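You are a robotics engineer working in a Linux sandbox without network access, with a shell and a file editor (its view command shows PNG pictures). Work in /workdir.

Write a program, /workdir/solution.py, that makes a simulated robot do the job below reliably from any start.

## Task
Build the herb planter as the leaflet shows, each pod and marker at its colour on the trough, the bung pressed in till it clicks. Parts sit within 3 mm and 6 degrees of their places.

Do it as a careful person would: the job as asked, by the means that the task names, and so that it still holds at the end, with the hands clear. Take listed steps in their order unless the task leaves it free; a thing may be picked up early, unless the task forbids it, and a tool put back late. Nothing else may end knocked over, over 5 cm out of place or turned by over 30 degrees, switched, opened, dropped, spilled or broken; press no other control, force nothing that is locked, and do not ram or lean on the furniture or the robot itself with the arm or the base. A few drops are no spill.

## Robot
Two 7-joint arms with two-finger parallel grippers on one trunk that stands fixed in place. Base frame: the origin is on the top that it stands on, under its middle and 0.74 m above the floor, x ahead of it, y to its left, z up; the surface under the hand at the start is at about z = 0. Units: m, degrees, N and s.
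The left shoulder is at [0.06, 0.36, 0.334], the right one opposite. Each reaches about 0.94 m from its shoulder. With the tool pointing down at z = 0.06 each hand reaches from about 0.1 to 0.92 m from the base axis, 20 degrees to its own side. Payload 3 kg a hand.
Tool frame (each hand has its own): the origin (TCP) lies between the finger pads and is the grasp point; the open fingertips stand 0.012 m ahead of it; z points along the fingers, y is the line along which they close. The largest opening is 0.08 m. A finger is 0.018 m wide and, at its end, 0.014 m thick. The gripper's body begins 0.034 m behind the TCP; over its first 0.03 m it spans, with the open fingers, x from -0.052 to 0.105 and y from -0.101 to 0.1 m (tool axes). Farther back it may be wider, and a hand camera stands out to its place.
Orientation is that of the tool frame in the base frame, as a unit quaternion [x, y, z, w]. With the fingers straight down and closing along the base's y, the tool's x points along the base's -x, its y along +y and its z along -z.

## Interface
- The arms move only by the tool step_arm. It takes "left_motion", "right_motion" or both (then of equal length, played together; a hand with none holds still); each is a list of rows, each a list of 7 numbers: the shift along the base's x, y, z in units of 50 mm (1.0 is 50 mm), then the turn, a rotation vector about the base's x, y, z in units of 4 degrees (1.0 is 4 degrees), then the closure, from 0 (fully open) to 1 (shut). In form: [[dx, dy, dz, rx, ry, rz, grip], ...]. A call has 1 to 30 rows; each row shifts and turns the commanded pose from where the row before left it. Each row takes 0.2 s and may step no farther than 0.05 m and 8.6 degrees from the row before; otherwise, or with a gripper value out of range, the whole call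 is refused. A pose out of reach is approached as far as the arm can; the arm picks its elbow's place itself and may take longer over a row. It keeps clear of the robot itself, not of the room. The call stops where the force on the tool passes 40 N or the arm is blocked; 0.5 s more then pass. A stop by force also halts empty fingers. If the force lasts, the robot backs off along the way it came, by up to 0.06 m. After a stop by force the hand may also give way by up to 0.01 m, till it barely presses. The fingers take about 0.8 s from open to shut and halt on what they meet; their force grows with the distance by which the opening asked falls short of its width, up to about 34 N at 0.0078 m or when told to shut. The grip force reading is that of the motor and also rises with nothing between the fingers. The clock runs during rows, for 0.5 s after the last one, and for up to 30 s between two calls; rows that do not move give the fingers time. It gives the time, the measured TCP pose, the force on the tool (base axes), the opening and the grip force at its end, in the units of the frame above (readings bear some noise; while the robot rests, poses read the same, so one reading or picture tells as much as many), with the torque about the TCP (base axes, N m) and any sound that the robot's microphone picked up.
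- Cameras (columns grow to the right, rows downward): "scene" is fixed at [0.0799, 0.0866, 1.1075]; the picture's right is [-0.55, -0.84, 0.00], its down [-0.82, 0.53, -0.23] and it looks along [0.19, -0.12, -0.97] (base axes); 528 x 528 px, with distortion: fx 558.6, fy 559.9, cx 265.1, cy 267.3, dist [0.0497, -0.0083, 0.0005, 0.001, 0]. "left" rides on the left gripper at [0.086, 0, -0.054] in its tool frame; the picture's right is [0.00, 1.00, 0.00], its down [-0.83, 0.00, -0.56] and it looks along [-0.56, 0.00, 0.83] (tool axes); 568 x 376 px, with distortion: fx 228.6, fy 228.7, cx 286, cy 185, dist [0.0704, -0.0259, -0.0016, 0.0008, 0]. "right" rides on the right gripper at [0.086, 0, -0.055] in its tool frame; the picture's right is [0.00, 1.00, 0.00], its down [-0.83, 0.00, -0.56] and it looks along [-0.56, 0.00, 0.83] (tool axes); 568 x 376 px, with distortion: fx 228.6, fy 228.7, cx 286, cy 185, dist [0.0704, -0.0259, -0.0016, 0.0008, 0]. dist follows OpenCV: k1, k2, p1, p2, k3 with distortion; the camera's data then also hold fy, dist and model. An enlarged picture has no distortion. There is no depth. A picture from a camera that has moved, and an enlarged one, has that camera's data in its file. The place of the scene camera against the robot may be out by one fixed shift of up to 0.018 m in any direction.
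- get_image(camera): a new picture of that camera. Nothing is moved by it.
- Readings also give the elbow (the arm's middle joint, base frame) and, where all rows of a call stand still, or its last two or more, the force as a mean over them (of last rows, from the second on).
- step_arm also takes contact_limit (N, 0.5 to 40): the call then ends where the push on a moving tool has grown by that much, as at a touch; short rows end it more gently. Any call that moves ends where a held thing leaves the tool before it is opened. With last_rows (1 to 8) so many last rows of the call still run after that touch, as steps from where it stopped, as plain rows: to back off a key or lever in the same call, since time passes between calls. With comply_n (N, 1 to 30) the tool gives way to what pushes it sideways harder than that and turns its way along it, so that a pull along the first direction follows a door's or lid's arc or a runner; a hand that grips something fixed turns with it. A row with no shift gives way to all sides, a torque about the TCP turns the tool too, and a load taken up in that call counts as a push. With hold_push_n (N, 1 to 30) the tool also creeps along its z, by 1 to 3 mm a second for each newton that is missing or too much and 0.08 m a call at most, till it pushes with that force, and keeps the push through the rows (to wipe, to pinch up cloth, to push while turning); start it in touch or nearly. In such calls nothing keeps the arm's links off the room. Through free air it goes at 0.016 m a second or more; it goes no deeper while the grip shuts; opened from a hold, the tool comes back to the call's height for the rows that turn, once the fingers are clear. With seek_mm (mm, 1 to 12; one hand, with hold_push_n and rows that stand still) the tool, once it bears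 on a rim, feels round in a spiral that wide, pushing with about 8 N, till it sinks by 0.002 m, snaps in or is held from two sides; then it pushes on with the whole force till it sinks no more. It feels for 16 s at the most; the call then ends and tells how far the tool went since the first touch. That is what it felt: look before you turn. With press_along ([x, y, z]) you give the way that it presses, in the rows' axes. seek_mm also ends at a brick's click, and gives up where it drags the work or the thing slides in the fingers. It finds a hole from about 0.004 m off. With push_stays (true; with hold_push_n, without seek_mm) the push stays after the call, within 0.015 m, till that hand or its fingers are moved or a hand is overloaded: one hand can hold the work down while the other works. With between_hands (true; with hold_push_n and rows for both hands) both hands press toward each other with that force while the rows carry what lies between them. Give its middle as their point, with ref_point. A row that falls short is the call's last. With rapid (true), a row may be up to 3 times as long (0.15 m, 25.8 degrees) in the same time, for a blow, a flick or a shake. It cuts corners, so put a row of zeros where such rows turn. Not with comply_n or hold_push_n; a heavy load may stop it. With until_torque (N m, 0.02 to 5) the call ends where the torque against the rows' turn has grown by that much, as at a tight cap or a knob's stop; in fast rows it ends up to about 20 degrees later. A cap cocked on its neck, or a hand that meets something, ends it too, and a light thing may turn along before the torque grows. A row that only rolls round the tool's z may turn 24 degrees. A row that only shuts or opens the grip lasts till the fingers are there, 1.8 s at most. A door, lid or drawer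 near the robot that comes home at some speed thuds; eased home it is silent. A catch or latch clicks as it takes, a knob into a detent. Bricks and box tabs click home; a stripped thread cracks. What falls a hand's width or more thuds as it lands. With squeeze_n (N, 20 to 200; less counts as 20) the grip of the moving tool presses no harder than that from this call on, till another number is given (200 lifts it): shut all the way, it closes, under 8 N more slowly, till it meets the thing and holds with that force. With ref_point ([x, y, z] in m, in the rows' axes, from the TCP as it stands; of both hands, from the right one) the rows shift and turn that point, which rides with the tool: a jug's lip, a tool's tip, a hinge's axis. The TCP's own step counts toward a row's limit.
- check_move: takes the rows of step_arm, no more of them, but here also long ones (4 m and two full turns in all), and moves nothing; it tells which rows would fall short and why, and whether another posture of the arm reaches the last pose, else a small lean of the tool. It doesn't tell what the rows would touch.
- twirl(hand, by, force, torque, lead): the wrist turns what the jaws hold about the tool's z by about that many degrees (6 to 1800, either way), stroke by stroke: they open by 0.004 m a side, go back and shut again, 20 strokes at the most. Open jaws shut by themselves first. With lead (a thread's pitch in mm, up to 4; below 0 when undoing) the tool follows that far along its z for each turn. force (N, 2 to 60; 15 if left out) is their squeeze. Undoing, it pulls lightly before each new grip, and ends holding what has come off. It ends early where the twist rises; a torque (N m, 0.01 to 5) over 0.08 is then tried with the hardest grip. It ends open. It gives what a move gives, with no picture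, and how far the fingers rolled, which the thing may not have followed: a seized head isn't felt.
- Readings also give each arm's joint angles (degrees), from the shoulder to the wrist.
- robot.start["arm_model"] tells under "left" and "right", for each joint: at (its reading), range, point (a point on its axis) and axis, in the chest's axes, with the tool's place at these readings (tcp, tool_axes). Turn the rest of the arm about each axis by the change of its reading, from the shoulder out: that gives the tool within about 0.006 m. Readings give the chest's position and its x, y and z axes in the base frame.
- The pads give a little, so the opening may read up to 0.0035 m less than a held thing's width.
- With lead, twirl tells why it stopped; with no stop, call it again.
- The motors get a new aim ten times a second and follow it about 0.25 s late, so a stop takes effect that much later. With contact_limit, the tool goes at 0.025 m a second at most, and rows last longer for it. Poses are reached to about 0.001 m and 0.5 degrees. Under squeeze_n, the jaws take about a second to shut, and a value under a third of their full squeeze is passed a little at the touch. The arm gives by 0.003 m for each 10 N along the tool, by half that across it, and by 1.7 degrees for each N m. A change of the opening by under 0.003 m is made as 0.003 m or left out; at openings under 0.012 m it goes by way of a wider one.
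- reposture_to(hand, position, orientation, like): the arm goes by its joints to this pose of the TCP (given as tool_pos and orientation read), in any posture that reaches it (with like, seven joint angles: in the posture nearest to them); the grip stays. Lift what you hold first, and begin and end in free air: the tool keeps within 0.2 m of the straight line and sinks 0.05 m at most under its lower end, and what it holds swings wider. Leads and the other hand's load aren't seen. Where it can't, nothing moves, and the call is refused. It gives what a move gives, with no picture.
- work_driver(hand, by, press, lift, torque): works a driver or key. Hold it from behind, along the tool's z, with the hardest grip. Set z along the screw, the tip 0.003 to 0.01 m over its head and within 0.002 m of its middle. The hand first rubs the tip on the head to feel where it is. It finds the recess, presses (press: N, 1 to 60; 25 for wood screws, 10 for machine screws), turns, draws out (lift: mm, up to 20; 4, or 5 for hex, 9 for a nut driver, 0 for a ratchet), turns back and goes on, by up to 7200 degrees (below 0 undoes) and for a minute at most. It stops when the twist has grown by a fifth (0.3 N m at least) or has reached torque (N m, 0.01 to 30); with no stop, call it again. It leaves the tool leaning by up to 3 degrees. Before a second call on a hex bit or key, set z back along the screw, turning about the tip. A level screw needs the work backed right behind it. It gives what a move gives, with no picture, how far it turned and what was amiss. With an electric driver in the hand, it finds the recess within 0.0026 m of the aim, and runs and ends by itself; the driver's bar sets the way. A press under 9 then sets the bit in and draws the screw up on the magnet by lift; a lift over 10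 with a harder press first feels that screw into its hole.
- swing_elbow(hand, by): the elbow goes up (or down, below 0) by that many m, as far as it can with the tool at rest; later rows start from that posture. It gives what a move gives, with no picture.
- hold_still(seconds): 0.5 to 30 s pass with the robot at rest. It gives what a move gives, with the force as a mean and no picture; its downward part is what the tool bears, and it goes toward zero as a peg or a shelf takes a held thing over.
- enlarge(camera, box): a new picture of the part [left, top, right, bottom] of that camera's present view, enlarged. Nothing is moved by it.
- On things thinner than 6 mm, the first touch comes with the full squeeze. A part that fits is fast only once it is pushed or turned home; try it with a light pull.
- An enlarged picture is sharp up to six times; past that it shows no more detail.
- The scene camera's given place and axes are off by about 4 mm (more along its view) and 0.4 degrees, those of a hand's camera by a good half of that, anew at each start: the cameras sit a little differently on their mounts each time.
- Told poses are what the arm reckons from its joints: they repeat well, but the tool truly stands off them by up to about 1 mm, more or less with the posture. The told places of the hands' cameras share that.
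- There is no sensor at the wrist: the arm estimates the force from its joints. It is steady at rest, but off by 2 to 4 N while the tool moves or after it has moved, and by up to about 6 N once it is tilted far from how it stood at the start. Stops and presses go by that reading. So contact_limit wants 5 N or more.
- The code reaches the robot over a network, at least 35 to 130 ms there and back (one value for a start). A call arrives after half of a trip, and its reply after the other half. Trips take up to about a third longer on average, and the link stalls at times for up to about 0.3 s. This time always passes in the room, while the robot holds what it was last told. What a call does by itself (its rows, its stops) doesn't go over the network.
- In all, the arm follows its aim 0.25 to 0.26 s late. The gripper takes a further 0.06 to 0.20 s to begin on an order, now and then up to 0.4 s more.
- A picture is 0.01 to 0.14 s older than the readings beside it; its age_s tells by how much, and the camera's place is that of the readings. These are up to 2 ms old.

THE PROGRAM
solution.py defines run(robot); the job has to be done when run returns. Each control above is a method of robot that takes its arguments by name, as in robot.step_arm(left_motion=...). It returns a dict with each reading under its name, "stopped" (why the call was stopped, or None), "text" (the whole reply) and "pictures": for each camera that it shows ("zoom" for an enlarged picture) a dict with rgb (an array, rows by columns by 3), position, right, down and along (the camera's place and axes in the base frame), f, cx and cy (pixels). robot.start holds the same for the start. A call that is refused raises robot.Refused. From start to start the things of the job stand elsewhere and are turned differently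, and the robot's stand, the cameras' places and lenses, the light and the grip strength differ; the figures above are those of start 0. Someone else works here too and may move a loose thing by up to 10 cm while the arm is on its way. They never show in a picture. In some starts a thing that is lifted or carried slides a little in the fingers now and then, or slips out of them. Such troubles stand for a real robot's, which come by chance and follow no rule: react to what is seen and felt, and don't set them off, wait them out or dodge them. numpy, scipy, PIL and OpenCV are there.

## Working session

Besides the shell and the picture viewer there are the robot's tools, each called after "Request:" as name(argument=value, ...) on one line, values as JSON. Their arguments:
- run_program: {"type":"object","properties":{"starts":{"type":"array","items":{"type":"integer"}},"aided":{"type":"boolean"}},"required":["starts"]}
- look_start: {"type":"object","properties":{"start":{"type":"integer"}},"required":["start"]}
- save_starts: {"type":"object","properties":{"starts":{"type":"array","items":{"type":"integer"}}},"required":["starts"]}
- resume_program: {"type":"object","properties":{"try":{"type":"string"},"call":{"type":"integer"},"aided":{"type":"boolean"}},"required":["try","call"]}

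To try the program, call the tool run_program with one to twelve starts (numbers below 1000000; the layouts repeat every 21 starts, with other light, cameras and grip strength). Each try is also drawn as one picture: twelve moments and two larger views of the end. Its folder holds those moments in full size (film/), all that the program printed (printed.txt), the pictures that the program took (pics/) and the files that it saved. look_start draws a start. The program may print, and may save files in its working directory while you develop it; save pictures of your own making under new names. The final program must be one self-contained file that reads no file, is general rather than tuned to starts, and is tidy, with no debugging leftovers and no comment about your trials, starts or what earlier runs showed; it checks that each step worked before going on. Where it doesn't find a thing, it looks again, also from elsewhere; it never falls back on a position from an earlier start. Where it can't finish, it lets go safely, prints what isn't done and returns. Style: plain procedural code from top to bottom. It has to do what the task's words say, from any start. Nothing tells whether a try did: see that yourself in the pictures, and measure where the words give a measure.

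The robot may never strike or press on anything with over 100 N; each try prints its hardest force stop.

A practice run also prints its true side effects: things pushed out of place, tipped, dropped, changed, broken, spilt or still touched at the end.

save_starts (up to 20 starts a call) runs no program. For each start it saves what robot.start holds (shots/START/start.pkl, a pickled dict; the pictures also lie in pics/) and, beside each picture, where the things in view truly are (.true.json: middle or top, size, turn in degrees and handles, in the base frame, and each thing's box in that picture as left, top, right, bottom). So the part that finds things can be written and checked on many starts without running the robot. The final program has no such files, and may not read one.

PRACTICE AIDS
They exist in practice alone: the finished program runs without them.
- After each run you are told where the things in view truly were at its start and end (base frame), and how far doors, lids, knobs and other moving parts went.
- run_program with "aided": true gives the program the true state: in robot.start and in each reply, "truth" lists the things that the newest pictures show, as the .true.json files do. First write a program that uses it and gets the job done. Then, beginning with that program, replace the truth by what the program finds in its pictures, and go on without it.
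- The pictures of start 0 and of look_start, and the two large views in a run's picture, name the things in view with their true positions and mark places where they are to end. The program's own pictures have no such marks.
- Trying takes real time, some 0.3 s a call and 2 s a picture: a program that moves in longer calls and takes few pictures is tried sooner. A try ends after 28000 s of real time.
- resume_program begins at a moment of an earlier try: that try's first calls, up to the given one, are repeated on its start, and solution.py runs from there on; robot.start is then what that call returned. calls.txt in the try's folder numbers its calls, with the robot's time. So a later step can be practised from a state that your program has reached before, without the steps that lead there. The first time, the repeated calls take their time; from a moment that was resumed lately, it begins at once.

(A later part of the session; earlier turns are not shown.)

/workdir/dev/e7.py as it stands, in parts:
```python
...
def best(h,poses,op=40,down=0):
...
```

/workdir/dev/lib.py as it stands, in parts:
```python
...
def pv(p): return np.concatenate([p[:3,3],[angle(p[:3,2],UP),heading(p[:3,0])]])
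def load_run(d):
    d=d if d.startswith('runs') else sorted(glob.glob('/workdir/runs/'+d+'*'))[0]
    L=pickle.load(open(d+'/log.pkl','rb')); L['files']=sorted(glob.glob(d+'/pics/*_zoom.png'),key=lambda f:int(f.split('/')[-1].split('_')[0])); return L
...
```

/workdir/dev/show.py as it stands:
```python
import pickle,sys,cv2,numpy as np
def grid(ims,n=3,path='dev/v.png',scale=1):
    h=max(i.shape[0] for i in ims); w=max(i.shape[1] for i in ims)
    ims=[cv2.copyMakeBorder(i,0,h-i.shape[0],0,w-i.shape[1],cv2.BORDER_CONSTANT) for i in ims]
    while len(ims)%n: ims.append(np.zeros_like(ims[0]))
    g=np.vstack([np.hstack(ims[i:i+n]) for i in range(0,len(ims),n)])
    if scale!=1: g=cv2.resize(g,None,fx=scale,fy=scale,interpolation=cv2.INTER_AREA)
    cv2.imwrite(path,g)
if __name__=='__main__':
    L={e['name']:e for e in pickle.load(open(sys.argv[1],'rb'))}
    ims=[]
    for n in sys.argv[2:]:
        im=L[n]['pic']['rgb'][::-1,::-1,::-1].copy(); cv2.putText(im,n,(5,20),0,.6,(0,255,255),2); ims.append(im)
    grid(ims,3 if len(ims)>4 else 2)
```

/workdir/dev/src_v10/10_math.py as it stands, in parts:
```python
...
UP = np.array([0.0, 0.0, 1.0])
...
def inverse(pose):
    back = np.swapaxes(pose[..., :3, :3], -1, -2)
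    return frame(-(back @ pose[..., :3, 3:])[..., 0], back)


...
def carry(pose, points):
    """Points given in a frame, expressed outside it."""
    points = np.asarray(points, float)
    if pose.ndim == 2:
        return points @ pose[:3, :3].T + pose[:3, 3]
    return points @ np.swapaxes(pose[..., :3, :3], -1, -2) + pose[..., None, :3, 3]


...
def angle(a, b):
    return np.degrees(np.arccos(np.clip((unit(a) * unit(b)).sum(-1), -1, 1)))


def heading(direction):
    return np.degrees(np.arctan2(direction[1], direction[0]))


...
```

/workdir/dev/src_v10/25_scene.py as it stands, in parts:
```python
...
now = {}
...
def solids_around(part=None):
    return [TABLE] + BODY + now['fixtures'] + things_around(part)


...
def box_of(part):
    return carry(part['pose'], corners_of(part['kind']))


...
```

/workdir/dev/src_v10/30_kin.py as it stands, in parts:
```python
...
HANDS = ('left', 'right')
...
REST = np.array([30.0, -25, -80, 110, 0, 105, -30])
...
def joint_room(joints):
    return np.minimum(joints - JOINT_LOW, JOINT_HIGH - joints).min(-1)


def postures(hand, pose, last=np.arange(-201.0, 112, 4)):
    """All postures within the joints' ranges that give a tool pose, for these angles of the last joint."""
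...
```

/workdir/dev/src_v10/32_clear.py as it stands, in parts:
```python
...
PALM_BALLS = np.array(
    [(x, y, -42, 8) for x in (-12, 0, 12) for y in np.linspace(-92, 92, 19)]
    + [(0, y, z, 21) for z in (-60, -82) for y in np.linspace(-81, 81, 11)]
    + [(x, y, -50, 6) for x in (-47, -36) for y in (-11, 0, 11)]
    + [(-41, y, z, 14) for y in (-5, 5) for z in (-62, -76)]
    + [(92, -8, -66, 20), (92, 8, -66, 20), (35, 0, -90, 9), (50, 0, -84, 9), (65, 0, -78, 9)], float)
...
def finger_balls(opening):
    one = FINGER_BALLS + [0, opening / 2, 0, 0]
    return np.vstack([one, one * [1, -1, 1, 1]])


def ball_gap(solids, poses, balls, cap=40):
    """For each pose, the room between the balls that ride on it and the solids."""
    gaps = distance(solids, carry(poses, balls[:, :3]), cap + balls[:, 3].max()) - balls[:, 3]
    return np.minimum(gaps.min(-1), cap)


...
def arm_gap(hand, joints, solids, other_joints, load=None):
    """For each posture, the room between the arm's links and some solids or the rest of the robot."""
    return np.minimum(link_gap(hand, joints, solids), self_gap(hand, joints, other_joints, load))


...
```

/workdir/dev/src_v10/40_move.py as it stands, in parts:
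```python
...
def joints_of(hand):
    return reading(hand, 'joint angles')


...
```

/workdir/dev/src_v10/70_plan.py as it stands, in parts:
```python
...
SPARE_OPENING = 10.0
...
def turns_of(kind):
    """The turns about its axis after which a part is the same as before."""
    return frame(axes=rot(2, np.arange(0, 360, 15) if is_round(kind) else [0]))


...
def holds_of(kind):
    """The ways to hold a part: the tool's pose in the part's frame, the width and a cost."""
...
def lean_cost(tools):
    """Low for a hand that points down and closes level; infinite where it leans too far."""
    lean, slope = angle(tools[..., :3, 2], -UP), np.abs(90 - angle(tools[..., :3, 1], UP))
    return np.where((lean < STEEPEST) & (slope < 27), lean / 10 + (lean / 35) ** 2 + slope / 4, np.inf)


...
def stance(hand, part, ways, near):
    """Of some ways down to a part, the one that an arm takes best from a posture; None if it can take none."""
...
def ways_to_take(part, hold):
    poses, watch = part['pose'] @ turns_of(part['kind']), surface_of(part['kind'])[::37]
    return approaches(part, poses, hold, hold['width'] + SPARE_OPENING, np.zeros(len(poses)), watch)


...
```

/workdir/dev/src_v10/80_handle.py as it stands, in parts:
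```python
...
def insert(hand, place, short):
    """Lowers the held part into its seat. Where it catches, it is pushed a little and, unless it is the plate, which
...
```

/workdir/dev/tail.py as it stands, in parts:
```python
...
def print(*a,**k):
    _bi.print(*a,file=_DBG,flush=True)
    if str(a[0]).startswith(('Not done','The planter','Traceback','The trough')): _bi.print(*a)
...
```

View /workdir/dev/v.png

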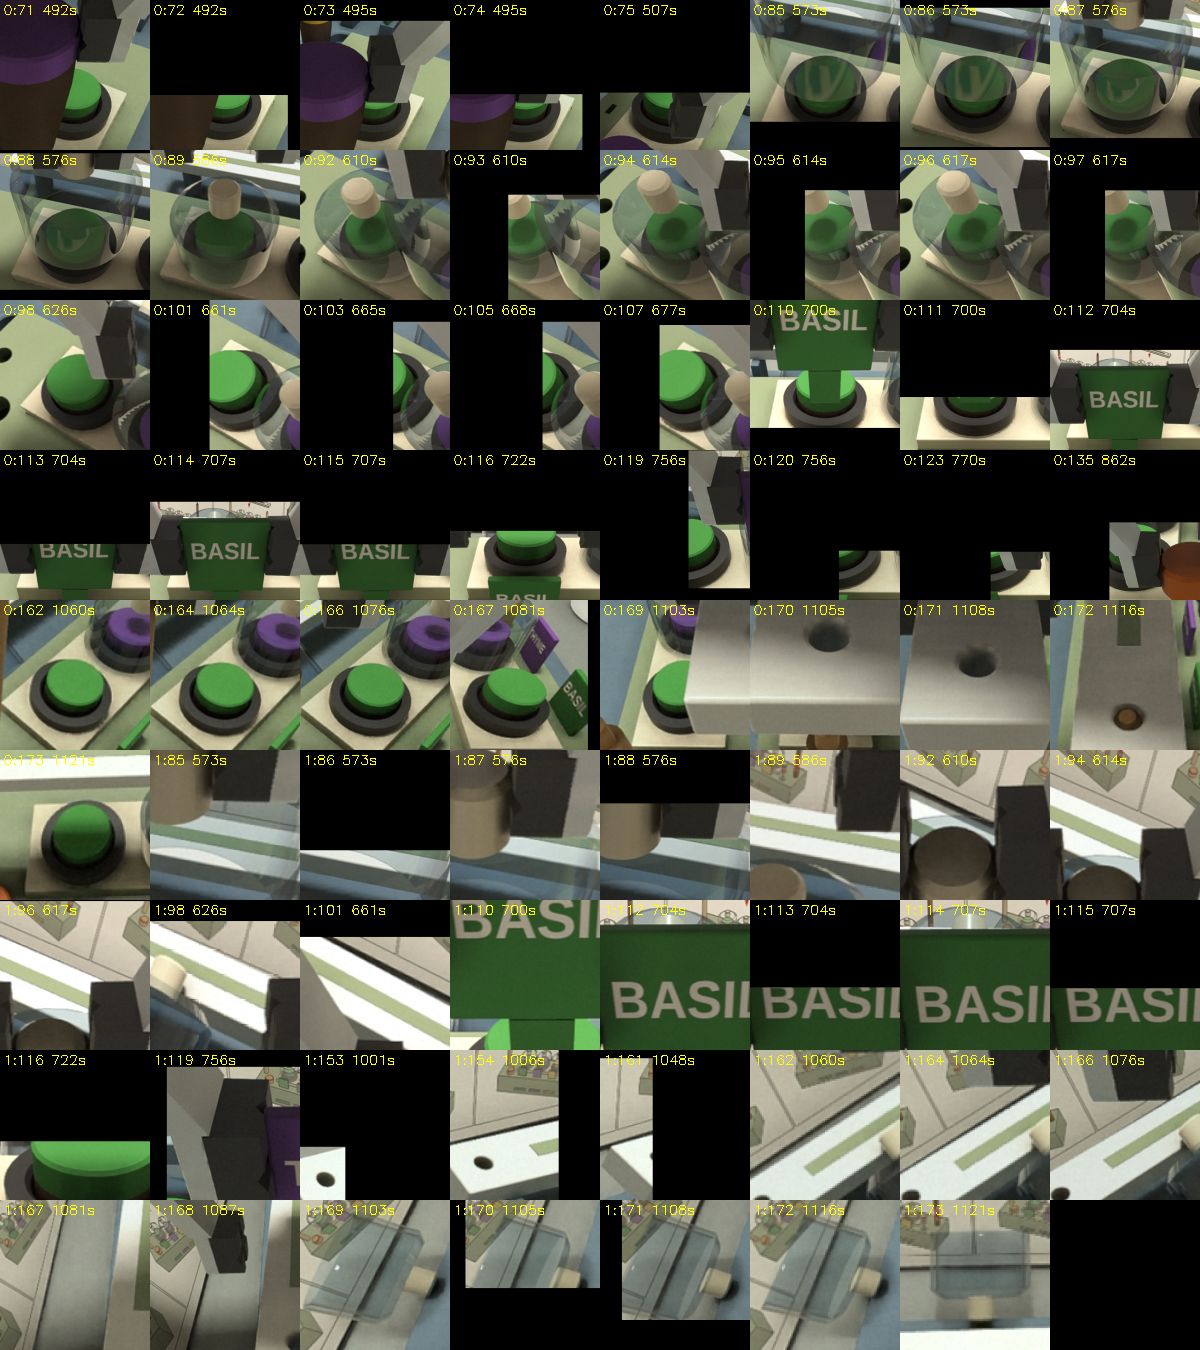

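```bash
cd /workdir && awk '$2>600 && $2<665' runs/062_start179/calls.txt | paste -sd';' ; python3 - <<'EOF'
import sys,glob,cv2,json
sys.path.insert(0,'/workdir/dev')
from show import grid
files=sorted(glob.glob('runs/062_start179/pics/*_zoom.png'),key=lambda f:int(f.split('/')[-1].split('_')[0]))
ims=[]
for i in (94,96,98,110):
    im=cv2.imread(files[i])[::-1,::-1].copy(); cv2.putText(im,str(i),(5,20),0,.7,(0,255,255),2); ims.append(im); print(i,open(files[i][:-3]+'json').read())
grid(ims,2)
EOF
```

```text
286 602.8 s step_arm;287 605.4 s step_arm;288 607.8 s step_arm;289 609.6 s reposture_to;290 610.5 s step_arm;291 610.6 s enlarge;292 610.7 s enlarge;293 614.2 s step_arm;294 614.3 s enlarge;295 614.5 s enlarge;296 616.9 s step_arm;297 617.0 s enlarge;298 617.1 s enlarge;299 623.0 s step_arm;300 624.8 s step_arm;301 626.4 s step_arm;302 626.5 s enlarge;303 638.6 s step_arm;304 642.6 s reposture_to;305 643.5 s step_arm;306 643.6 s enlarge;307 648.4 s step_arm;308 648.5 s enlarge;309 651.6 s step_arm;310 654.2 s step_arm;311 656.6 s step_arm;312 660.8 s reposture_to;313 661.6 s step_arm;314 661.7 s enlarge;315 661.9 s enlarge
94 {"position": [0.3043, -0.1721, 0.2335], "right": [-0.529, 0.8486, -0.0048], "down": [0.8002, 0.5008, 0.33], "along": [0.2825, 0.1707, -0.944], "f": 415.2, "cx": 280.9, "cy": 54.3, "age_s": 0.023}
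96 {"position": [0.3053, -0.1732, 0.2355], "right": [-0.5298, 0.8481, 0.0061], "down": [0.8046, 0.5003, 0.3201], "along": [0.2684, 0.1744, -0.9473], "f": 421.4, "cx": 282.2, "cy": 51.8, "age_s": 0.049}
98 {"position": [0.3049, -0.1731, 0.2373], "right": [-0.5297, 0.8481, 0.0041], "down": [0.8037, 0.5004, 0.3217], "along": [0.2708, 0.1738, -0.9468], "f": 350.6, "cx": 285.7, "cy": 125.5, "age_s": 0.022}
110 {"position": [0.2187, -0.0768, 0.2057], "right": [-0.0359, 0.9993, 0.0005], "down": [0.7447, 0.0265, 0.6669], "along": [0.6664, 0.0243, -0.7452], "f": 598.4, "cx": 287.9, "cy": -22.2, "age_s": 0.026}
```

View /workdir/dev/v.png

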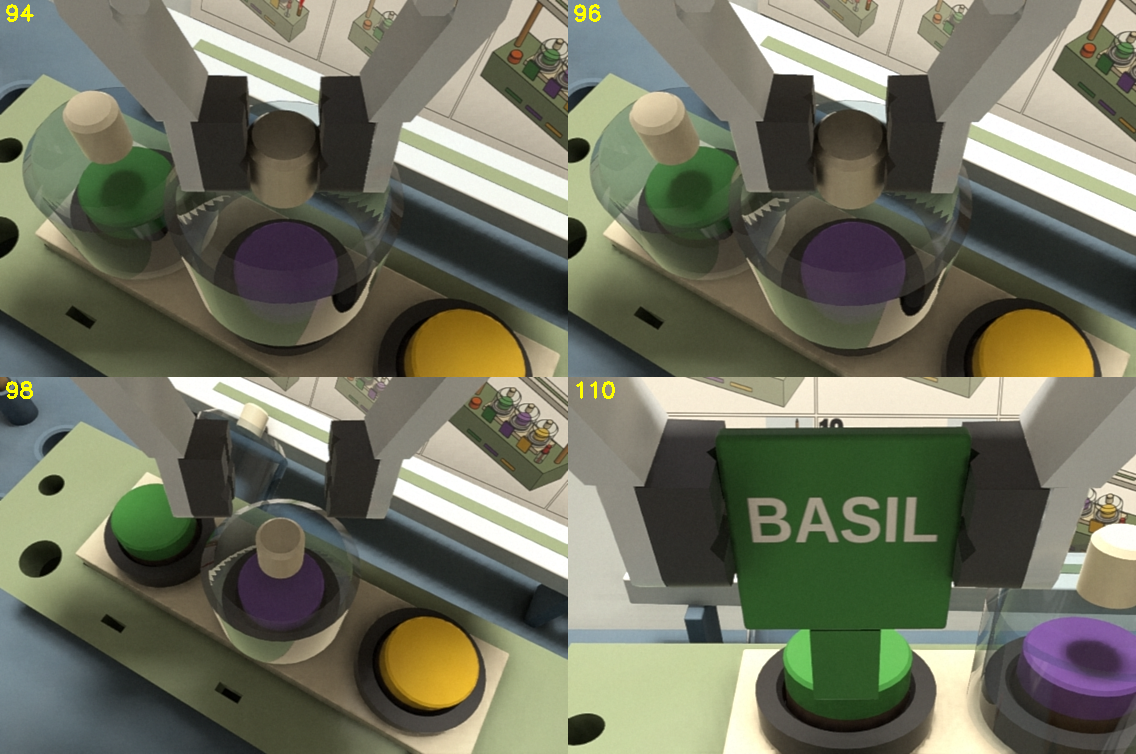

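```bash
cd /workdir && export OMP_NUM_THREADS=1 OPENBLAS_NUM_THREADS=1 && python3 dev/spot.py runs/062_start179 435,-55,70 from=612 r=70 s=205; for f in runs/0[3-6]*/debug.txt runs/062*/printed.txt; do n=$(grep -c "is not where it was" $f); [ $n -gt 0 ] && echo "$(dirname $f | cut -c6-) $(grep "is not where it was" $f | sed 's/Setback: the //; s/ is not.*//' | uniq | paste -sd,)"; done | paste -sd'|' | cut -c1-2500
```

```text
27
030_start13 basket|030_start15 tube|030_start16 bung|030_start20 basket|030_start7 basket|031_start15 basket|031_start19 yellow pod|032_start21 dome|032_start22 basket|032_start25 plate|032_start33 basket|032_start38 plate|033_start24 bung|033_start26 basket|033_start31 dome|034_start34 plate|034_start44 plate|034_start45 bung|034_start46 basket|034_start47 basket|034_start49 basket|034_start50 dome|035_start58 basket|035_start60 basket|035_start66 bung|035_start71 basket|035_start80 basket|042_start112 purple pod|057_start141 plate|060_start155 basket|060_start156 basket|060_start172 basket,bar|061_start300 basket|061_start302 green marker|061_start304 basket|061_start306 dome|062_start179 basket
```

View /workdir/dev/v.png

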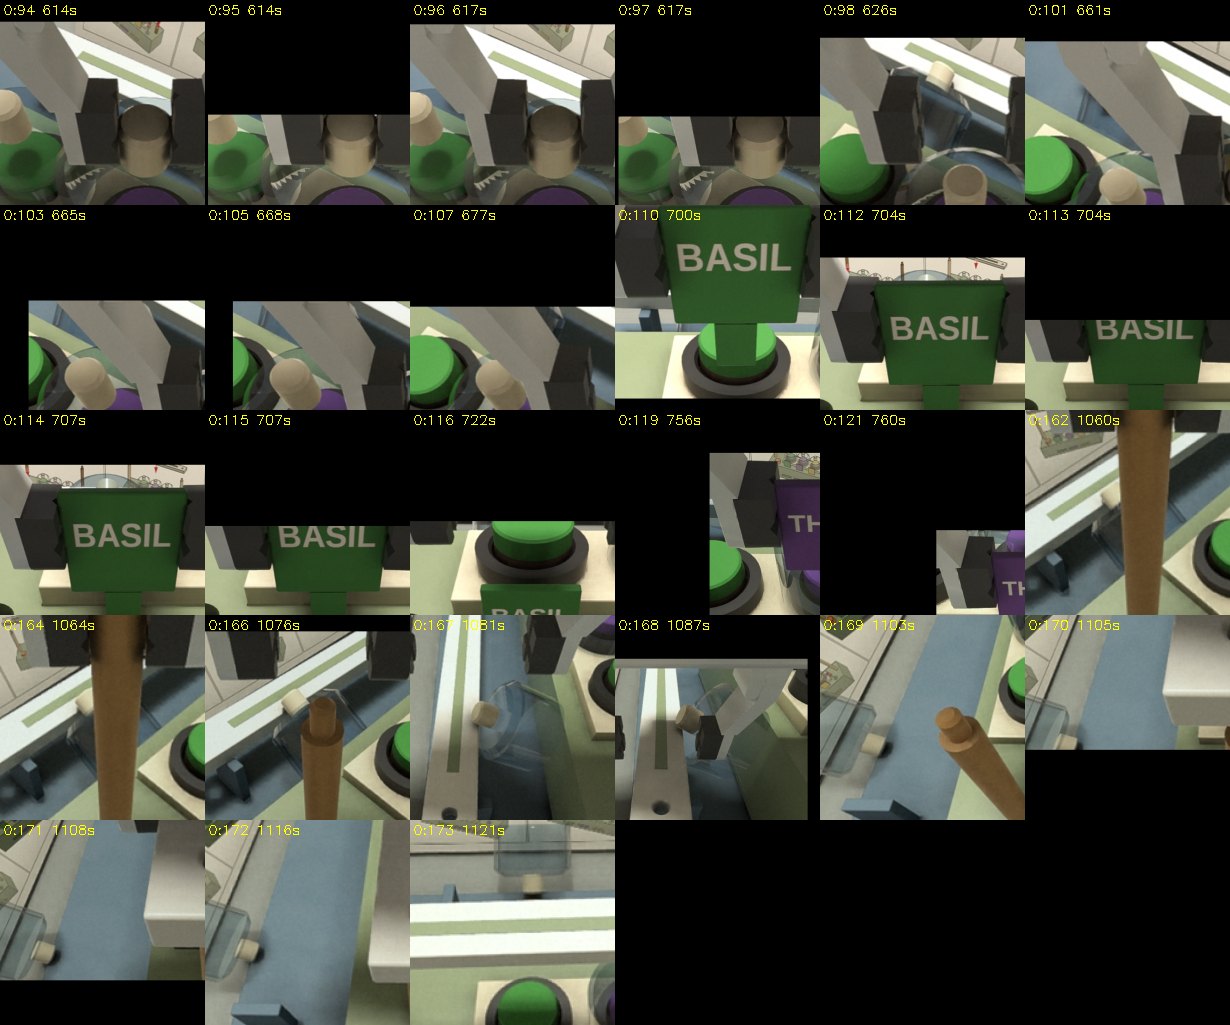

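```bash
cd /workdir && for s in 305 307; do echo "--- $s"; grep -E "INJECTED|Setback|found|STAGE|NO PLAN" runs/061_start$s/debug.txt | cut -c1-130 | uniq -c | head -32; done; echo; grep -h -c "does not show at its seat\|does not sit right" runs/0[3-6]*/debug.txt | awk '{s+=$1} END {print s, NR}'; grep "does not show at its seat\|does not sit right" runs/0[4-6]*/debug.txt | cut -c1-100
```

```text
--- 305
      1 [ 101  18] INJECTED DROP plate 0.00 [ 239.24 -140.92  100.1 ] [   0.53 -113.21   99.01]
      1 Setback: the plate has slipped out of the fingers.
      1 [ 137  24]   found (array([ 239.69, -142.86,   10.34,    0.14,   94.17]), '0.75')
      1 [ 215  33] INJECTED DROP basket 0.19 [ 447.2  -293.54  101.83] [159.37  88.9  101.13]
      1 Setback: the basket has slipped out of the fingers.
      1 [ 246  39]   found (array([ 447.5 , -315.58,   27.67,   78.95,  -44.43]), '0.48')
      1 [ 344  55] == basket: left cost 51 lean 27 yaw 2 at [ 206. -358.    7.   26.  -88.] STAGE (13s)
      1 Setback: the basket has slipped out of the fingers.
      1 [ 424  61]   found (array([ 206.32, -380.84,    6.99,   24.05,  -92.11]), '0.47')
      1 [ 424  61] == basket: left cost 50 lean 28 yaw -2 at [ 206. -381.    7.   24.  -92.] STAGE (11s)
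      1 Setback: the dome has slipped out of the fingers.
      1 [ 804 115]   found (array([ 305.55, -368.68,   10.23,    0.05,  -38.65]), '0.55')
      1 [ 975 138] INJECTED DROP yellow marker 0.76 [343.88 -36.3  182.98] [-101.35   -5.9   181.73]
      1 Setback: the yellow marker has slipped out of the fingers.
      1 [1032 149]   found (array([158.78,  78.03,   2.41,  75.44, 118.19]), '0.42')
      1 [1077 151] INJECTED DROP yellow marker 0.08 [160.36  77.91 108.66] [-220.98 -182.47  107.59]
      1 Setback: the yellow marker has slipped out of the fingers.
      1 [1113 157]   found (array([ 206.01,   96.79,   15.94,  107.01, -101.74]), '0.64')
      1 [1113 157] == yellow marker: right cost 50 lean 10 yaw -12 at [ 206.   97.   16.  107. -102.] STAGE (6s)
      1 [1217 163] INJECTED DROP yellow marker 1.00 [ 143.87 -102.99  180.91] [ -40.84 -204.72  180.2 ]
      1 Setback: the yellow marker has slipped out of the fingers.
      1 [1289 169]   found (array([ 115.93, -103.02,    1.93,   89.61,   89.53]), '0.65')
      1 Setback: the fingers did not close on the yellow marker.
      1 Setback: the yellow marker has to be taken another way.
      1 [1545 192] INJECTED DROP tube 0.77 [ 373.17 -164.62  172.77] [ 28.33  20.7  172.12]
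      1 Setback: the tube has slipped out of the fingers.
      1 [1679 220]   found (array([ 453.11, -161.96,   16.75,   20.67, -103.66]), '0.47')
      1 Setback: the tube has to be taken another way.
      2 Setback: the fingers did not close on the tube.
      1 Setback: the tube has to be taken another way.
      1 [1760 226] == NO PLAN
      1 Setback: the tube cannot be taken as it seems to lie.
--- 307
      1 [ 249  43] INJECTED DROP basket 0.49 [ 308.1  -287.22   99.58] [163.46 -48.94  98.45]
      1 Setback: the basket has slipped out of the fingers.
      1 [ 288  49]   found (array([ 307.86, -288.63,   72.59,    0.01,  -31.25]), '0.52')
      1 [ 358  58] INJECTED DROP green pod 0.85 [365.81 -29.07 119.94] [-93.2   14.21 120.47]
      1 Setback: the green pod has slipped out of the fingers.
      1 [ 388  64]   found (array([341.08,  -7.05,  85.02,  83.87, 172.64]), '0.67')
      1 [ 504  80] INJECTED DROP yellow pod 1.00 [ 362.12 -188.86  123.6 ] [ 67.13   7.15 124.21]
      1 Setback: the yellow pod has slipped out of the fingers.
      1 [ 527  86]   found (array([ 362.62, -188.64,   39.67,    0.07, -152.46]), '0.71')
      1 [ 549  89] INJECTED DROP dome 0.03 [ 461.44 -494.59  103.16] [373.97  99.9  101.97]
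      1 Setback: the dome has slipped out of the fingers.
      1 [ 576  95]   found (array([ 461.28, -495.36,   10.22,    0.15,  -27.  ]), '0.53')
      1 [ 694 111] INJECTED DROP dome 0.63 [ 360.33 -143.13  397.87] [ 20.31   6.09 396.96]
      1 Setback: the dome has slipped out of the fingers.
      1 [ 992 151]   found (array([ 275.61, -280.64,   55.44,  141.77, -155.11]), '0.50')
      1 [ 992 151] == NO PLAN
      1 Setback: the dome cannot be taken as it seems to lie.
      1 [1274 187]   found (array([ 275.47, -280.64,   55.7 ,  141.96, -155.28]), '0.50')
      1 [1274 187] == NO PLAN
      1 Setback: the dome cannot be taken as it seems to lie.
      1 [1484 213]   found (array([ 275.78, -280.85,   55.31,  141.63, -155.03]), '0.51')
      1 [1484 213] == NO PLAN
      1 Setback: the dome cannot be taken as it seems to lie.
      1 [1680 237]   found (array([ 275.58, -280.56,   55.67,  142.07, -155.21]), '0.50')
      1 [1680 237] == NO PLAN
      1 Setback: the dome cannot be taken as it seems to lie.
      1 [1857 261]   found (array([ 275.57, -280.55,   55.67,  141.86, -155.22]), '0.49')
      1 [1857 261] == NO PLAN
      1 Setback: the dome cannot be taken as it seems to lie.
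      1 [2057 287]   found (array([ 275.63, -280.8 ,   55.39,  141.75, -155.05]), '0.49')
      1 [2057 287] == NO PLAN
      1 Setback: the dome cannot be taken as it seems to lie.

12 109
```

```bash
cd /workdir && ls runs/062_start177/film; awk '$2>150 && $2<345' runs/062_start177/calls.txt | awk '{printf "%s:%s:%s ",$1,$2,substr($4,1,4)}'
```

```text
00_0s.png
01_29s.png
02_98s.png
03_131s.png
04_167s.png
05_260s.png
06_326s.png
07_475s.png
08_586s.png
09_729s.png
10_1002s.png
11_1088s.png
77:157.1:step 78:159.0:step 79:160.6:step 80:160.6:enla 81:164.3:step 82:166.7:repo 83:167.5:step 84:167.5:enla 85:172.3:step 86:172.3:enla 87:175.4:step 88:177.9:step 89:180.3:step 90:182.4:repo 91:183.1:step 92:183.2:enla 93:183.2:enla 94:186.4:step 95:186.4:enla 96:186.5:enla 97:193.7:step 98:195.4:step 99:197.0:step 100:197.0:enla 101:221.1:step 102:224.0:repo 103:225.9:repo 104:227.8:repo 105:230.6:repo 106:233.0:repo 107:233.8:step 108:233.8:enla 109:238.6:step 110:238.7:enla 111:241.7:step 112:244.2:step 113:247.4:step 114:250.2:repo 115:251.7:repo 116:252.8:repo 117:255.7:step 118:257.8:repo 119:259.7:repo 120:260.5:step 121:260.5:enla 122:266.4:step 123:266.4:enla 124:268.3:step 125:268.3:enla 126:271.6:step 127:273.5:step 128:275.7:step 129:278.4:step 130:279.5:repo 131:282.6:repo 132:283.3:step 133:283.4:enla 134:288.1:step 135:288.1:enla 136:290.5:step 137:292.9:step 138:294.6:repo 139:295.3:step 140:295.4:enla 141:300.1:step 142:300.2:enla 143:303.1:step 144:305.7:step 145:308.1:step 146:313.2:repo 147:313.9:step 148:314.0:enla 149:314.1:enla 150:316.0:repo 151:318.4:repo 152:319.1:step 153:319.2:enla 154:319.2:enla 155:322.1:step 156:322.2:enla 157:322.3:enla 158:325.6:step 159:327.3:step 160:328.8:step 
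```

```bash
cd /workdir && export OMP_NUM_THREADS=1 OPENBLAS_NUM_THREADS=1 && cat > dev/stuck.py <<'EOF'
exec(open('dev/lib.py').read())
def stuck_state(run,kind,pose6=None):
    """state at the end of a run, with the stuck part at its last good pose"""
    L=load_run(run)
    step,s,H=L['saves'][-1]
    now.clear(); now.update(pickle.loads(s)); now['missed']={h:[] for h in HANDS}
    p=[p for p in now['parts'] if p['kind']==kind and p['seat'] is None][0]
    if p['pose'] is None: p['pose']=p['last pose']
    return L,step,p
EOF
cat > dev/t302.py <<'EOF'
exec(open('dev/stuck.py').read())
for run,kind,P in (('302','green marker',(311,-19,74)),('304','yellow marker',(332,22,74)),('305','tube',(454,-163,20)),('307','dome',(270,-265,35))):
    L,step,p=stuck_state('runs/061_start'+run,kind)
    print(run,pv(p['pose']),'middle in trough',carry(inverse(now['trough']),box_of(p).mean(0)),'axis',(inverse(now['trough'])@p['pose'])[:3,2],'truth',carry(inverse(now['trough']),np.array(P,float)))
    t=time.time()
    holds=holds_of(kind)
    ways=[(h,ways_to_take(p,h)) for h in holds]; ways=[(h,w) for h,w in ways if w]
    print('  holds',len(holds),'with ways',len(ways),[(round(angle(w[0][2][:3,2],-UP)),h['cost']) for h,w in ways][:12])
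    print('  stances',sum(bool(stance(hd,p,w,joints_of(hd))) for h,w in ways[:20] for hd in HANDS),time.time()-t)
    # how close do the best holds come
    solids=solids_around(p); best=[]
    for h in holds:
        tools=p['pose']@turns_of(kind)@h['tool']; tools=tools[lean_cost(tools)<np.inf]
        if len(tools):
            f=ball_gap(solids,tools,finger_balls(h['width']+SPARE_OPENING),10); pa=ball_gap(solids,tools,PALM_BALLS,20)
            k=np.argmax(np.minimum(f,pa-2)); best.append((min(f[k],pa[k]-2),f[k],pa[k],angle(tools[k][:3,2],-UP),h['width']))
    print('  best',np.array(sorted(best)[::-1][:3]))
EOF
python3 dev/t302.py; python3 - <<'EOF'
import subprocess,cv2,numpy as np
ims=[]
for run,P,fr,to in (('302','311,-19,74',570,600),('304','332,22,74',1570,1600),('305','454,-163,30',1660,1700),('307','270,-265,35',960,1000)):
    subprocess.run(['python3','dev/spot.py','runs/061_start'+run,P,'from=%d'%fr,'to=%d'%to,'r=75','s=250'])
    im=cv2.imread('dev/v.png'); ims.append(im[-250:])
cv2.imwrite('dev/v.png',np.vstack(ims))
EOF
```

```text
302 [315.51   4.3   74.26  89.53 -12.71] middle in trough [-22.2  -40.41  73.82] axis [ 0.96 -0.27  0.01] truth [-21.31 -39.91  73.37]
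  holds 1706 with ways 0 []
  stances 0 1.6908679008483887
  best [[-14.11 -12.93 -12.11  29.54  34.  ]
 [-14.11 -12.93 -12.11  29.54  34.  ]
 [-14.57 -14.57  -8.76  22.98  34.  ]]
304 [330.43   0.2   74.28  90.5  178.04] middle in trough [-141.11  -13.73   73.12] axis [-1.    0.04 -0.01] truth [-139.92  -12.95   73.04]
  holds 1706 with ways 0 []
  stances 0 1.3911666870117188
  best [[ 0.12  0.12 20.   23.   34.  ]
 [ 0.12  0.12 20.   23.   34.  ]
 [ 0.12  0.12 20.   30.5  34.  ]]
305 [ 493.62 -174.76   23.03   92.16 -107.85] middle in trough [ 29.22 101.54  20.42] axis [-0.33 -0.94 -0.04] truth [ 30.33 101.83  18.97]
  holds 960 with ways 0 []
  stances 0 1.9682707786560059
  best [[-6.08 -6.08 -1.34 31.27 19.6 ]
 [-6.55 -6.55 -0.4  15.87 19.6 ]
 [-6.62 -6.62  5.1  25.02 19.6 ]]
307 [ 275.66 -280.59   55.57  141.95 -155.16] middle in trough [141.26 -88.67  34.43] axis [-0.57 -0.25 -0.79] truth [140.52 -87.45  34.74]
  holds 565 with ways 125 [(38, 10.5), (38, 8.75), (38, 10.5), (38, 7.0), (38, 8.75), (33, 8.5), (33, 6.75), (33, 10.5), (33, 7.0), (33, 8.75), (29, 8.5), (29, 5.0)]
  stances 0 1.5875978469848633
  best [[ 7.74  7.74 20.   39.54 59.  ]
 [ 7.74  7.74 20.   39.54 59.  ]
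 [ 7.7   7.7  16.84 45.25 59.  ]]
4
2
4
2
```

View /workdir/dev/v.png

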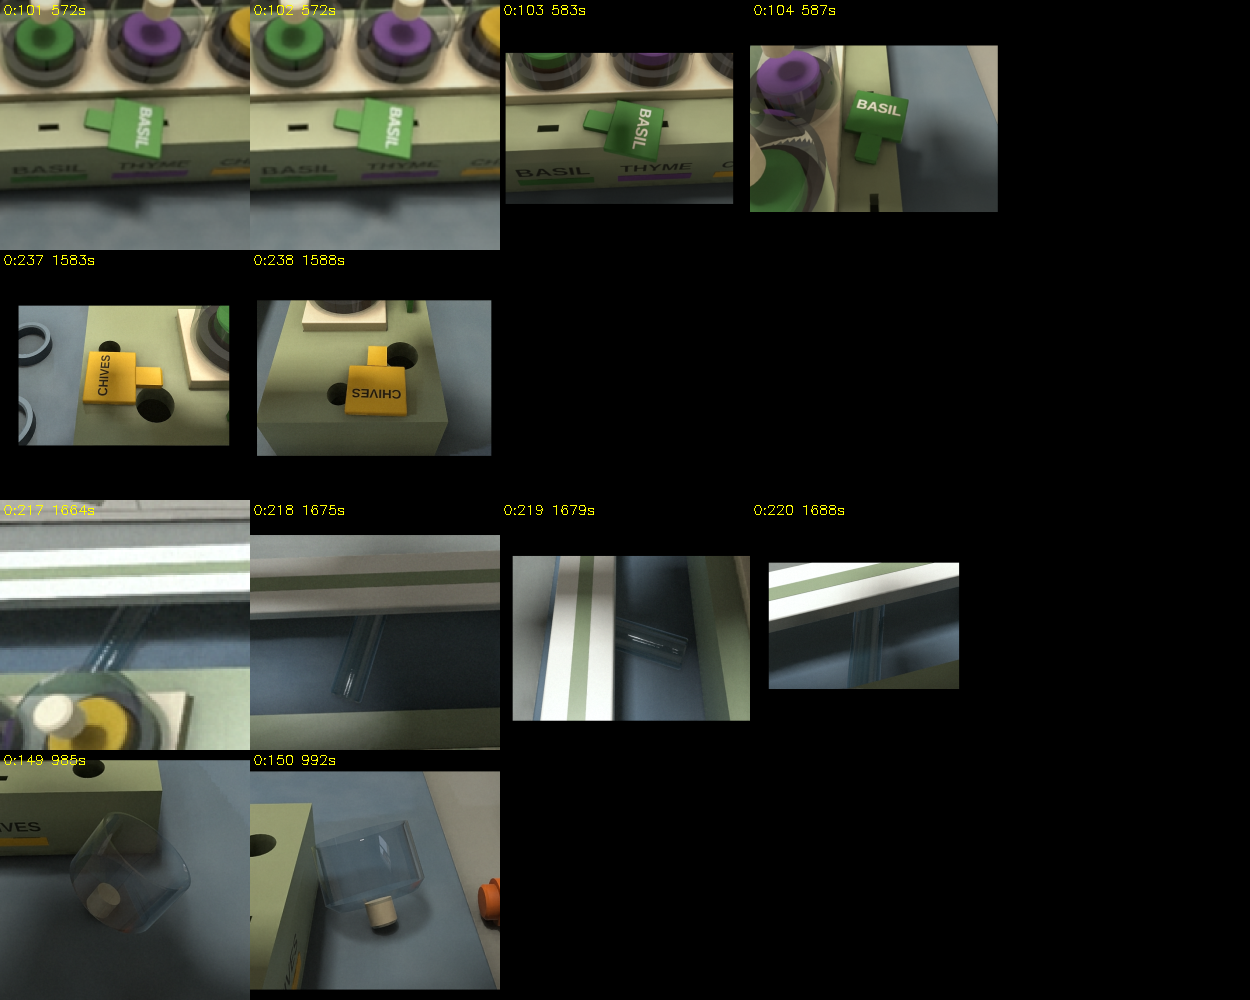

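```bash
cd /workdir && export OMP_NUM_THREADS=1 OPENBLAS_NUM_THREADS=1 && cat src/30_kin.py | sed -n 1,81p && cat > dev/t307.py <<'EOF'
exec(open('dev/stuck.py').read())
L,step,p=stuck_state('runs/061_start307','dome')
holds=holds_of('dome')
ways=[(h,ways_to_take(p,h)) for h in holds]; ways=[(h,w) for h,w in ways if w]
solids=solids_around(p)
seen=set()
for h,w in ways:
    for c,pose,tool,top in w:
        key=(round(angle(tool[:3,2],-UP)/8),round(heading(tool[:3,2])/30),round(heading(tool[:3,0])/30))
        if key in seen: continue
        seen.add(key); out=[]
        for hand in HANDS:
            q=postures(hand,top,np.arange(-197.0,108,6)); n=len(q); q=q[joint_room(q)>6] if n else q
            out.append((n,len(q),round(float(arm_gap(hand,q,solids,REST).max())) if len(q) else None, bool(stance(hand,p,[(c,pose,tool,top)],joints_of(hand)))))
        print('lean %.0f toward %.0f x %.0f slope %.0f'%(angle(tool[:3,2],-UP),heading(tool[:3,2]),heading(tool[:3,0]),90-angle(tool[:3,1],UP)),h['width'],out)
EOF
python3 dev/t307.py
```

```text
# ---------------------------------------------------------------- the arms' kinematics

HANDS = ('left', 'right')
OTHER = {'left': 'right', 'right': 'left'}
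SHOULDER = {'left': np.array([60.0, 360.0, 334.0]), 'right': np.array([60.0, -360.0, 334.0])}
SIGNS = {'left': np.array([-1, 1, -1, 1, -1, 1, -1]), 'right': np.ones(7)}
JOINT_LOW = np.array([-164.0, -99, -164, 6, -164, -33, -209])
JOINT_HIGH = np.array([164.0, 99, 164, 174, 164, 179, 119])
REST = np.array([30.0, -25, -80, 110, 0, 105, -30])
FOLDED = np.array([0.0, -30, 0, 115, 0, 95, -30])
UPPER_ARM = np.array([82.5, 0, 316])
FOREARM = np.array([-82.5, 0, 384])
WRIST_TO_TCP = np.array([-88, 0, 207.1])


def link_frames(hand, joints):
    """Poses of the shoulder, upper arm, elbow, forearm, wrist and tool."""
    q = np.moveaxis(np.asarray(joints, float) * SIGNS[hand], -1, 0)
    shoulder = frame(SHOULDER[hand], rot(2, q[0]))
    upper = shoulder @ frame(axes=rot(1, q[1]) @ rot(2, q[2]))
    elbow = upper @ frame(UPPER_ARM, rot(1, q[3]))
    fore = elbow @ frame(FOREARM, rot(2, q[4]))
    wrist = fore @ frame(axes=rot(1, q[5]))
    return [shoulder, upper, elbow, fore, wrist, wrist @ frame(WRIST_TO_TCP, rot(2, q[6]))]


def tool_at(hand, joints):
    return link_frames(hand, joints)[-1]


def joint_room(joints):
    return np.minimum(joints - JOINT_LOW, JOINT_HIGH - joints).min(-1)


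def postures(hand, pose, last=np.arange(-201.0, 112, 4)):
    """All postures within the joints' ranges that give a tool pose, for these angles of the last joint."""
    q7 = np.asarray(last, float) * SIGNS[hand][6]
    axes = pose[:3, :3] @ rot(2, -q7)
    back = SHOULDER[hand] - (pose[:3, 3] - axes @ WRIST_TO_TCP)
    a, b = np.linalg.norm(UPPER_ARM), np.linalg.norm(FOREARM)
    bend = ((back ** 2).sum(1) - a * a - b * b) / (2 * a * b)
    q4 = np.degrees(np.arccos(np.clip(bend, -1, 1))) + angle(UPPER_ARM, FOREARM)
    in_elbow = -rot(1, -q4) @ UPPER_ARM - FOREARM
    in_wrist = np.einsum('nji,nj->ni', axes, back)
    sine = -in_wrist[:, 1] / in_elbow[:, 0]
    valid = (np.abs(bend) < 1) & (np.abs(sine) < 1)
    found = []
    first = np.degrees(np.arcsin(np.clip(sine, -1, 1)))
    for q5 in (first, wrapped(180 - first)):
        q6 = np.degrees(np.arctan2(np.cos(np.radians(q5)) * in_elbow[:, 0], in_elbow[:, 2])
                        - np.arctan2(in_wrist[:, 0], in_wrist[:, 2]))
        m = axes @ rot(1, -q6) @ rot(2, -q5) @ rot(1, -q4)
        for side in (1, -1):
            q1 = np.degrees(np.arctan2(side * m[:, 1, 2], side * m[:, 0, 2]))
            q2 = side * np.degrees(np.arccos(np.clip(m[:, 2, 2], -1, 1)))
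            q3 = np.degrees(np.arctan2(side * m[:, 2, 1], -side * m[:, 2, 0]))
            found.append(np.stack([q1, q2, q3, q4, q5, wrapped(q6), q7], 1)[valid] * SIGNS[hand])
    found = np.concatenate(found)
    return found[joint_room(found) > 0]


def follow(hand, joints, poses):
    """The postures that small joint steps lead to along some tool poses, or None where they can't."""
    q, track = np.array(joints, float), []
    for pose in poses:
        for _ in range(12):
            tools = tool_at(hand, q + np.vstack([np.zeros(7), np.eye(7) * 0.01]))
            miss = np.concatenate([pose[:3, 3] - tools[0, :3, 3], 4 * turn_between(tools[0], pose)])
            if np.linalg.norm(miss) < 0.3:
                break
            spin = tools[1:, :3, :3] @ tools[0, :3, :3].T
            rates = 100 * np.hstack([tools[1:, :3, 3] - tools[0, :3, 3], 4 * np.degrees(spin[:, [2, 0, 1], [1, 2, 0]])])
            free = np.clip(np.minimum(q - JOINT_LOW, JOINT_HIGH - q) / 10, 0.05, 1)[:, None] * rates
            step = free @ np.linalg.solve(rates.T @ free + 0.01 * np.eye(6), miss)
            q = q + step * min(1, 12 / np.abs(step).max())
        else:
            return None
        if joint_room(q) < 1.5:
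            return None
        track.append(q)
    return np.array(track)
lean 38 toward 115 x 167 slope 26 59 [(0, 0, None, False), (2, 0, None, False)]
lean 38 toward 115 x -13 slope -26 59 [(0, 0, None, False), (0, 0, None, False)]
lean 33 toward 105 x -17 slope -26 59 [(0, 0, None, False), (0, 0, None, False)]
lean 29 toward 93 x -21 slope -26 59 [(0, 0, None, False), (20, 0, None, False)]
lean 27 toward 78 x -24 slope -26 59 [(12, 12, -27, False), (31, 8, -9, False)]
lean 26 toward 61 x -27 slope -26 59 [(18, 15, -26, False), (18, 0, None, False)]
lean 18 toward 62 x -39 slope -18 59 [(22, 19, 8, False), (24, 0, None, False)]
lean 27 toward 44 x -31 slope -26 59 [(16, 15, -41, False), (0, 0, None, False)]
lean 18 toward 38 x -42 slope -18 59 [(20, 20, -3, False), (7, 0, None, False)]
lean 30 toward 30 x -34 slope -26 59 [(20, 20, -56, False), (0, 0, None, False)]
lean 25 toward 2 x -47 slope -18 59 [(24, 24, -25, False), (0, 0, None, False)]
lean 40 toward 9 x -42 slope -26 59 [(24, 24, -90, False), (0, 0, None, False)]
lean 31 toward -8 x -49 slope -18 59 [(29, 26, -25, False), (0, 0, None, False)]
lean 45 toward 2 x -46 slope -26 59 [(25, 25, -93, False), (0, 0, None, False)]
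lean 45 toward 2 x 134 slope 26 59 [(25, 25, -93, False), (0, 0, None, False)]
lean 40 toward 9 x 138 slope 26 59 [(24, 24, -90, False), (0, 0, None, False)]
lean 31 toward -8 x 131 slope 18 59 [(29, 26, -25, False), (0, 0, None, False)]
lean 34 toward 18 x 142 slope 26 59 [(20, 18, -69, False), (0, 0, None, False)]
lean 25 toward 2 x 133 slope 18 59 [(24, 24, -25, False), (0, 0, None, False)]
lean 21 toward 17 x 136 slope 18 59 [(24, 24, -9, False), (0, 0, None, False)]
lean 18 toward 38 x 138 slope 18 59 [(20, 20, 0, False), (7, 0, None, False)]
lean 26 toward 61 x 153 slope 26 59 [(18, 15, -26, False), (12, 0, None, False)]
lean 18 toward 62 x 141 slope 18 59 [(22, 19, 8, False), (24, 0, None, False)]
lean 27 toward 78 x 156 slope 26 59 [(12, 12, -27, False), (18, 4, -11, False)]
lean 29 toward 93 x 159 slope 26 59 [(0, 0, None, False), (12, 0, None, False)]
lean 33 toward 105 x 163 slope 26 59 [(0, 0, None, False), (0, 0, None, False)]
```

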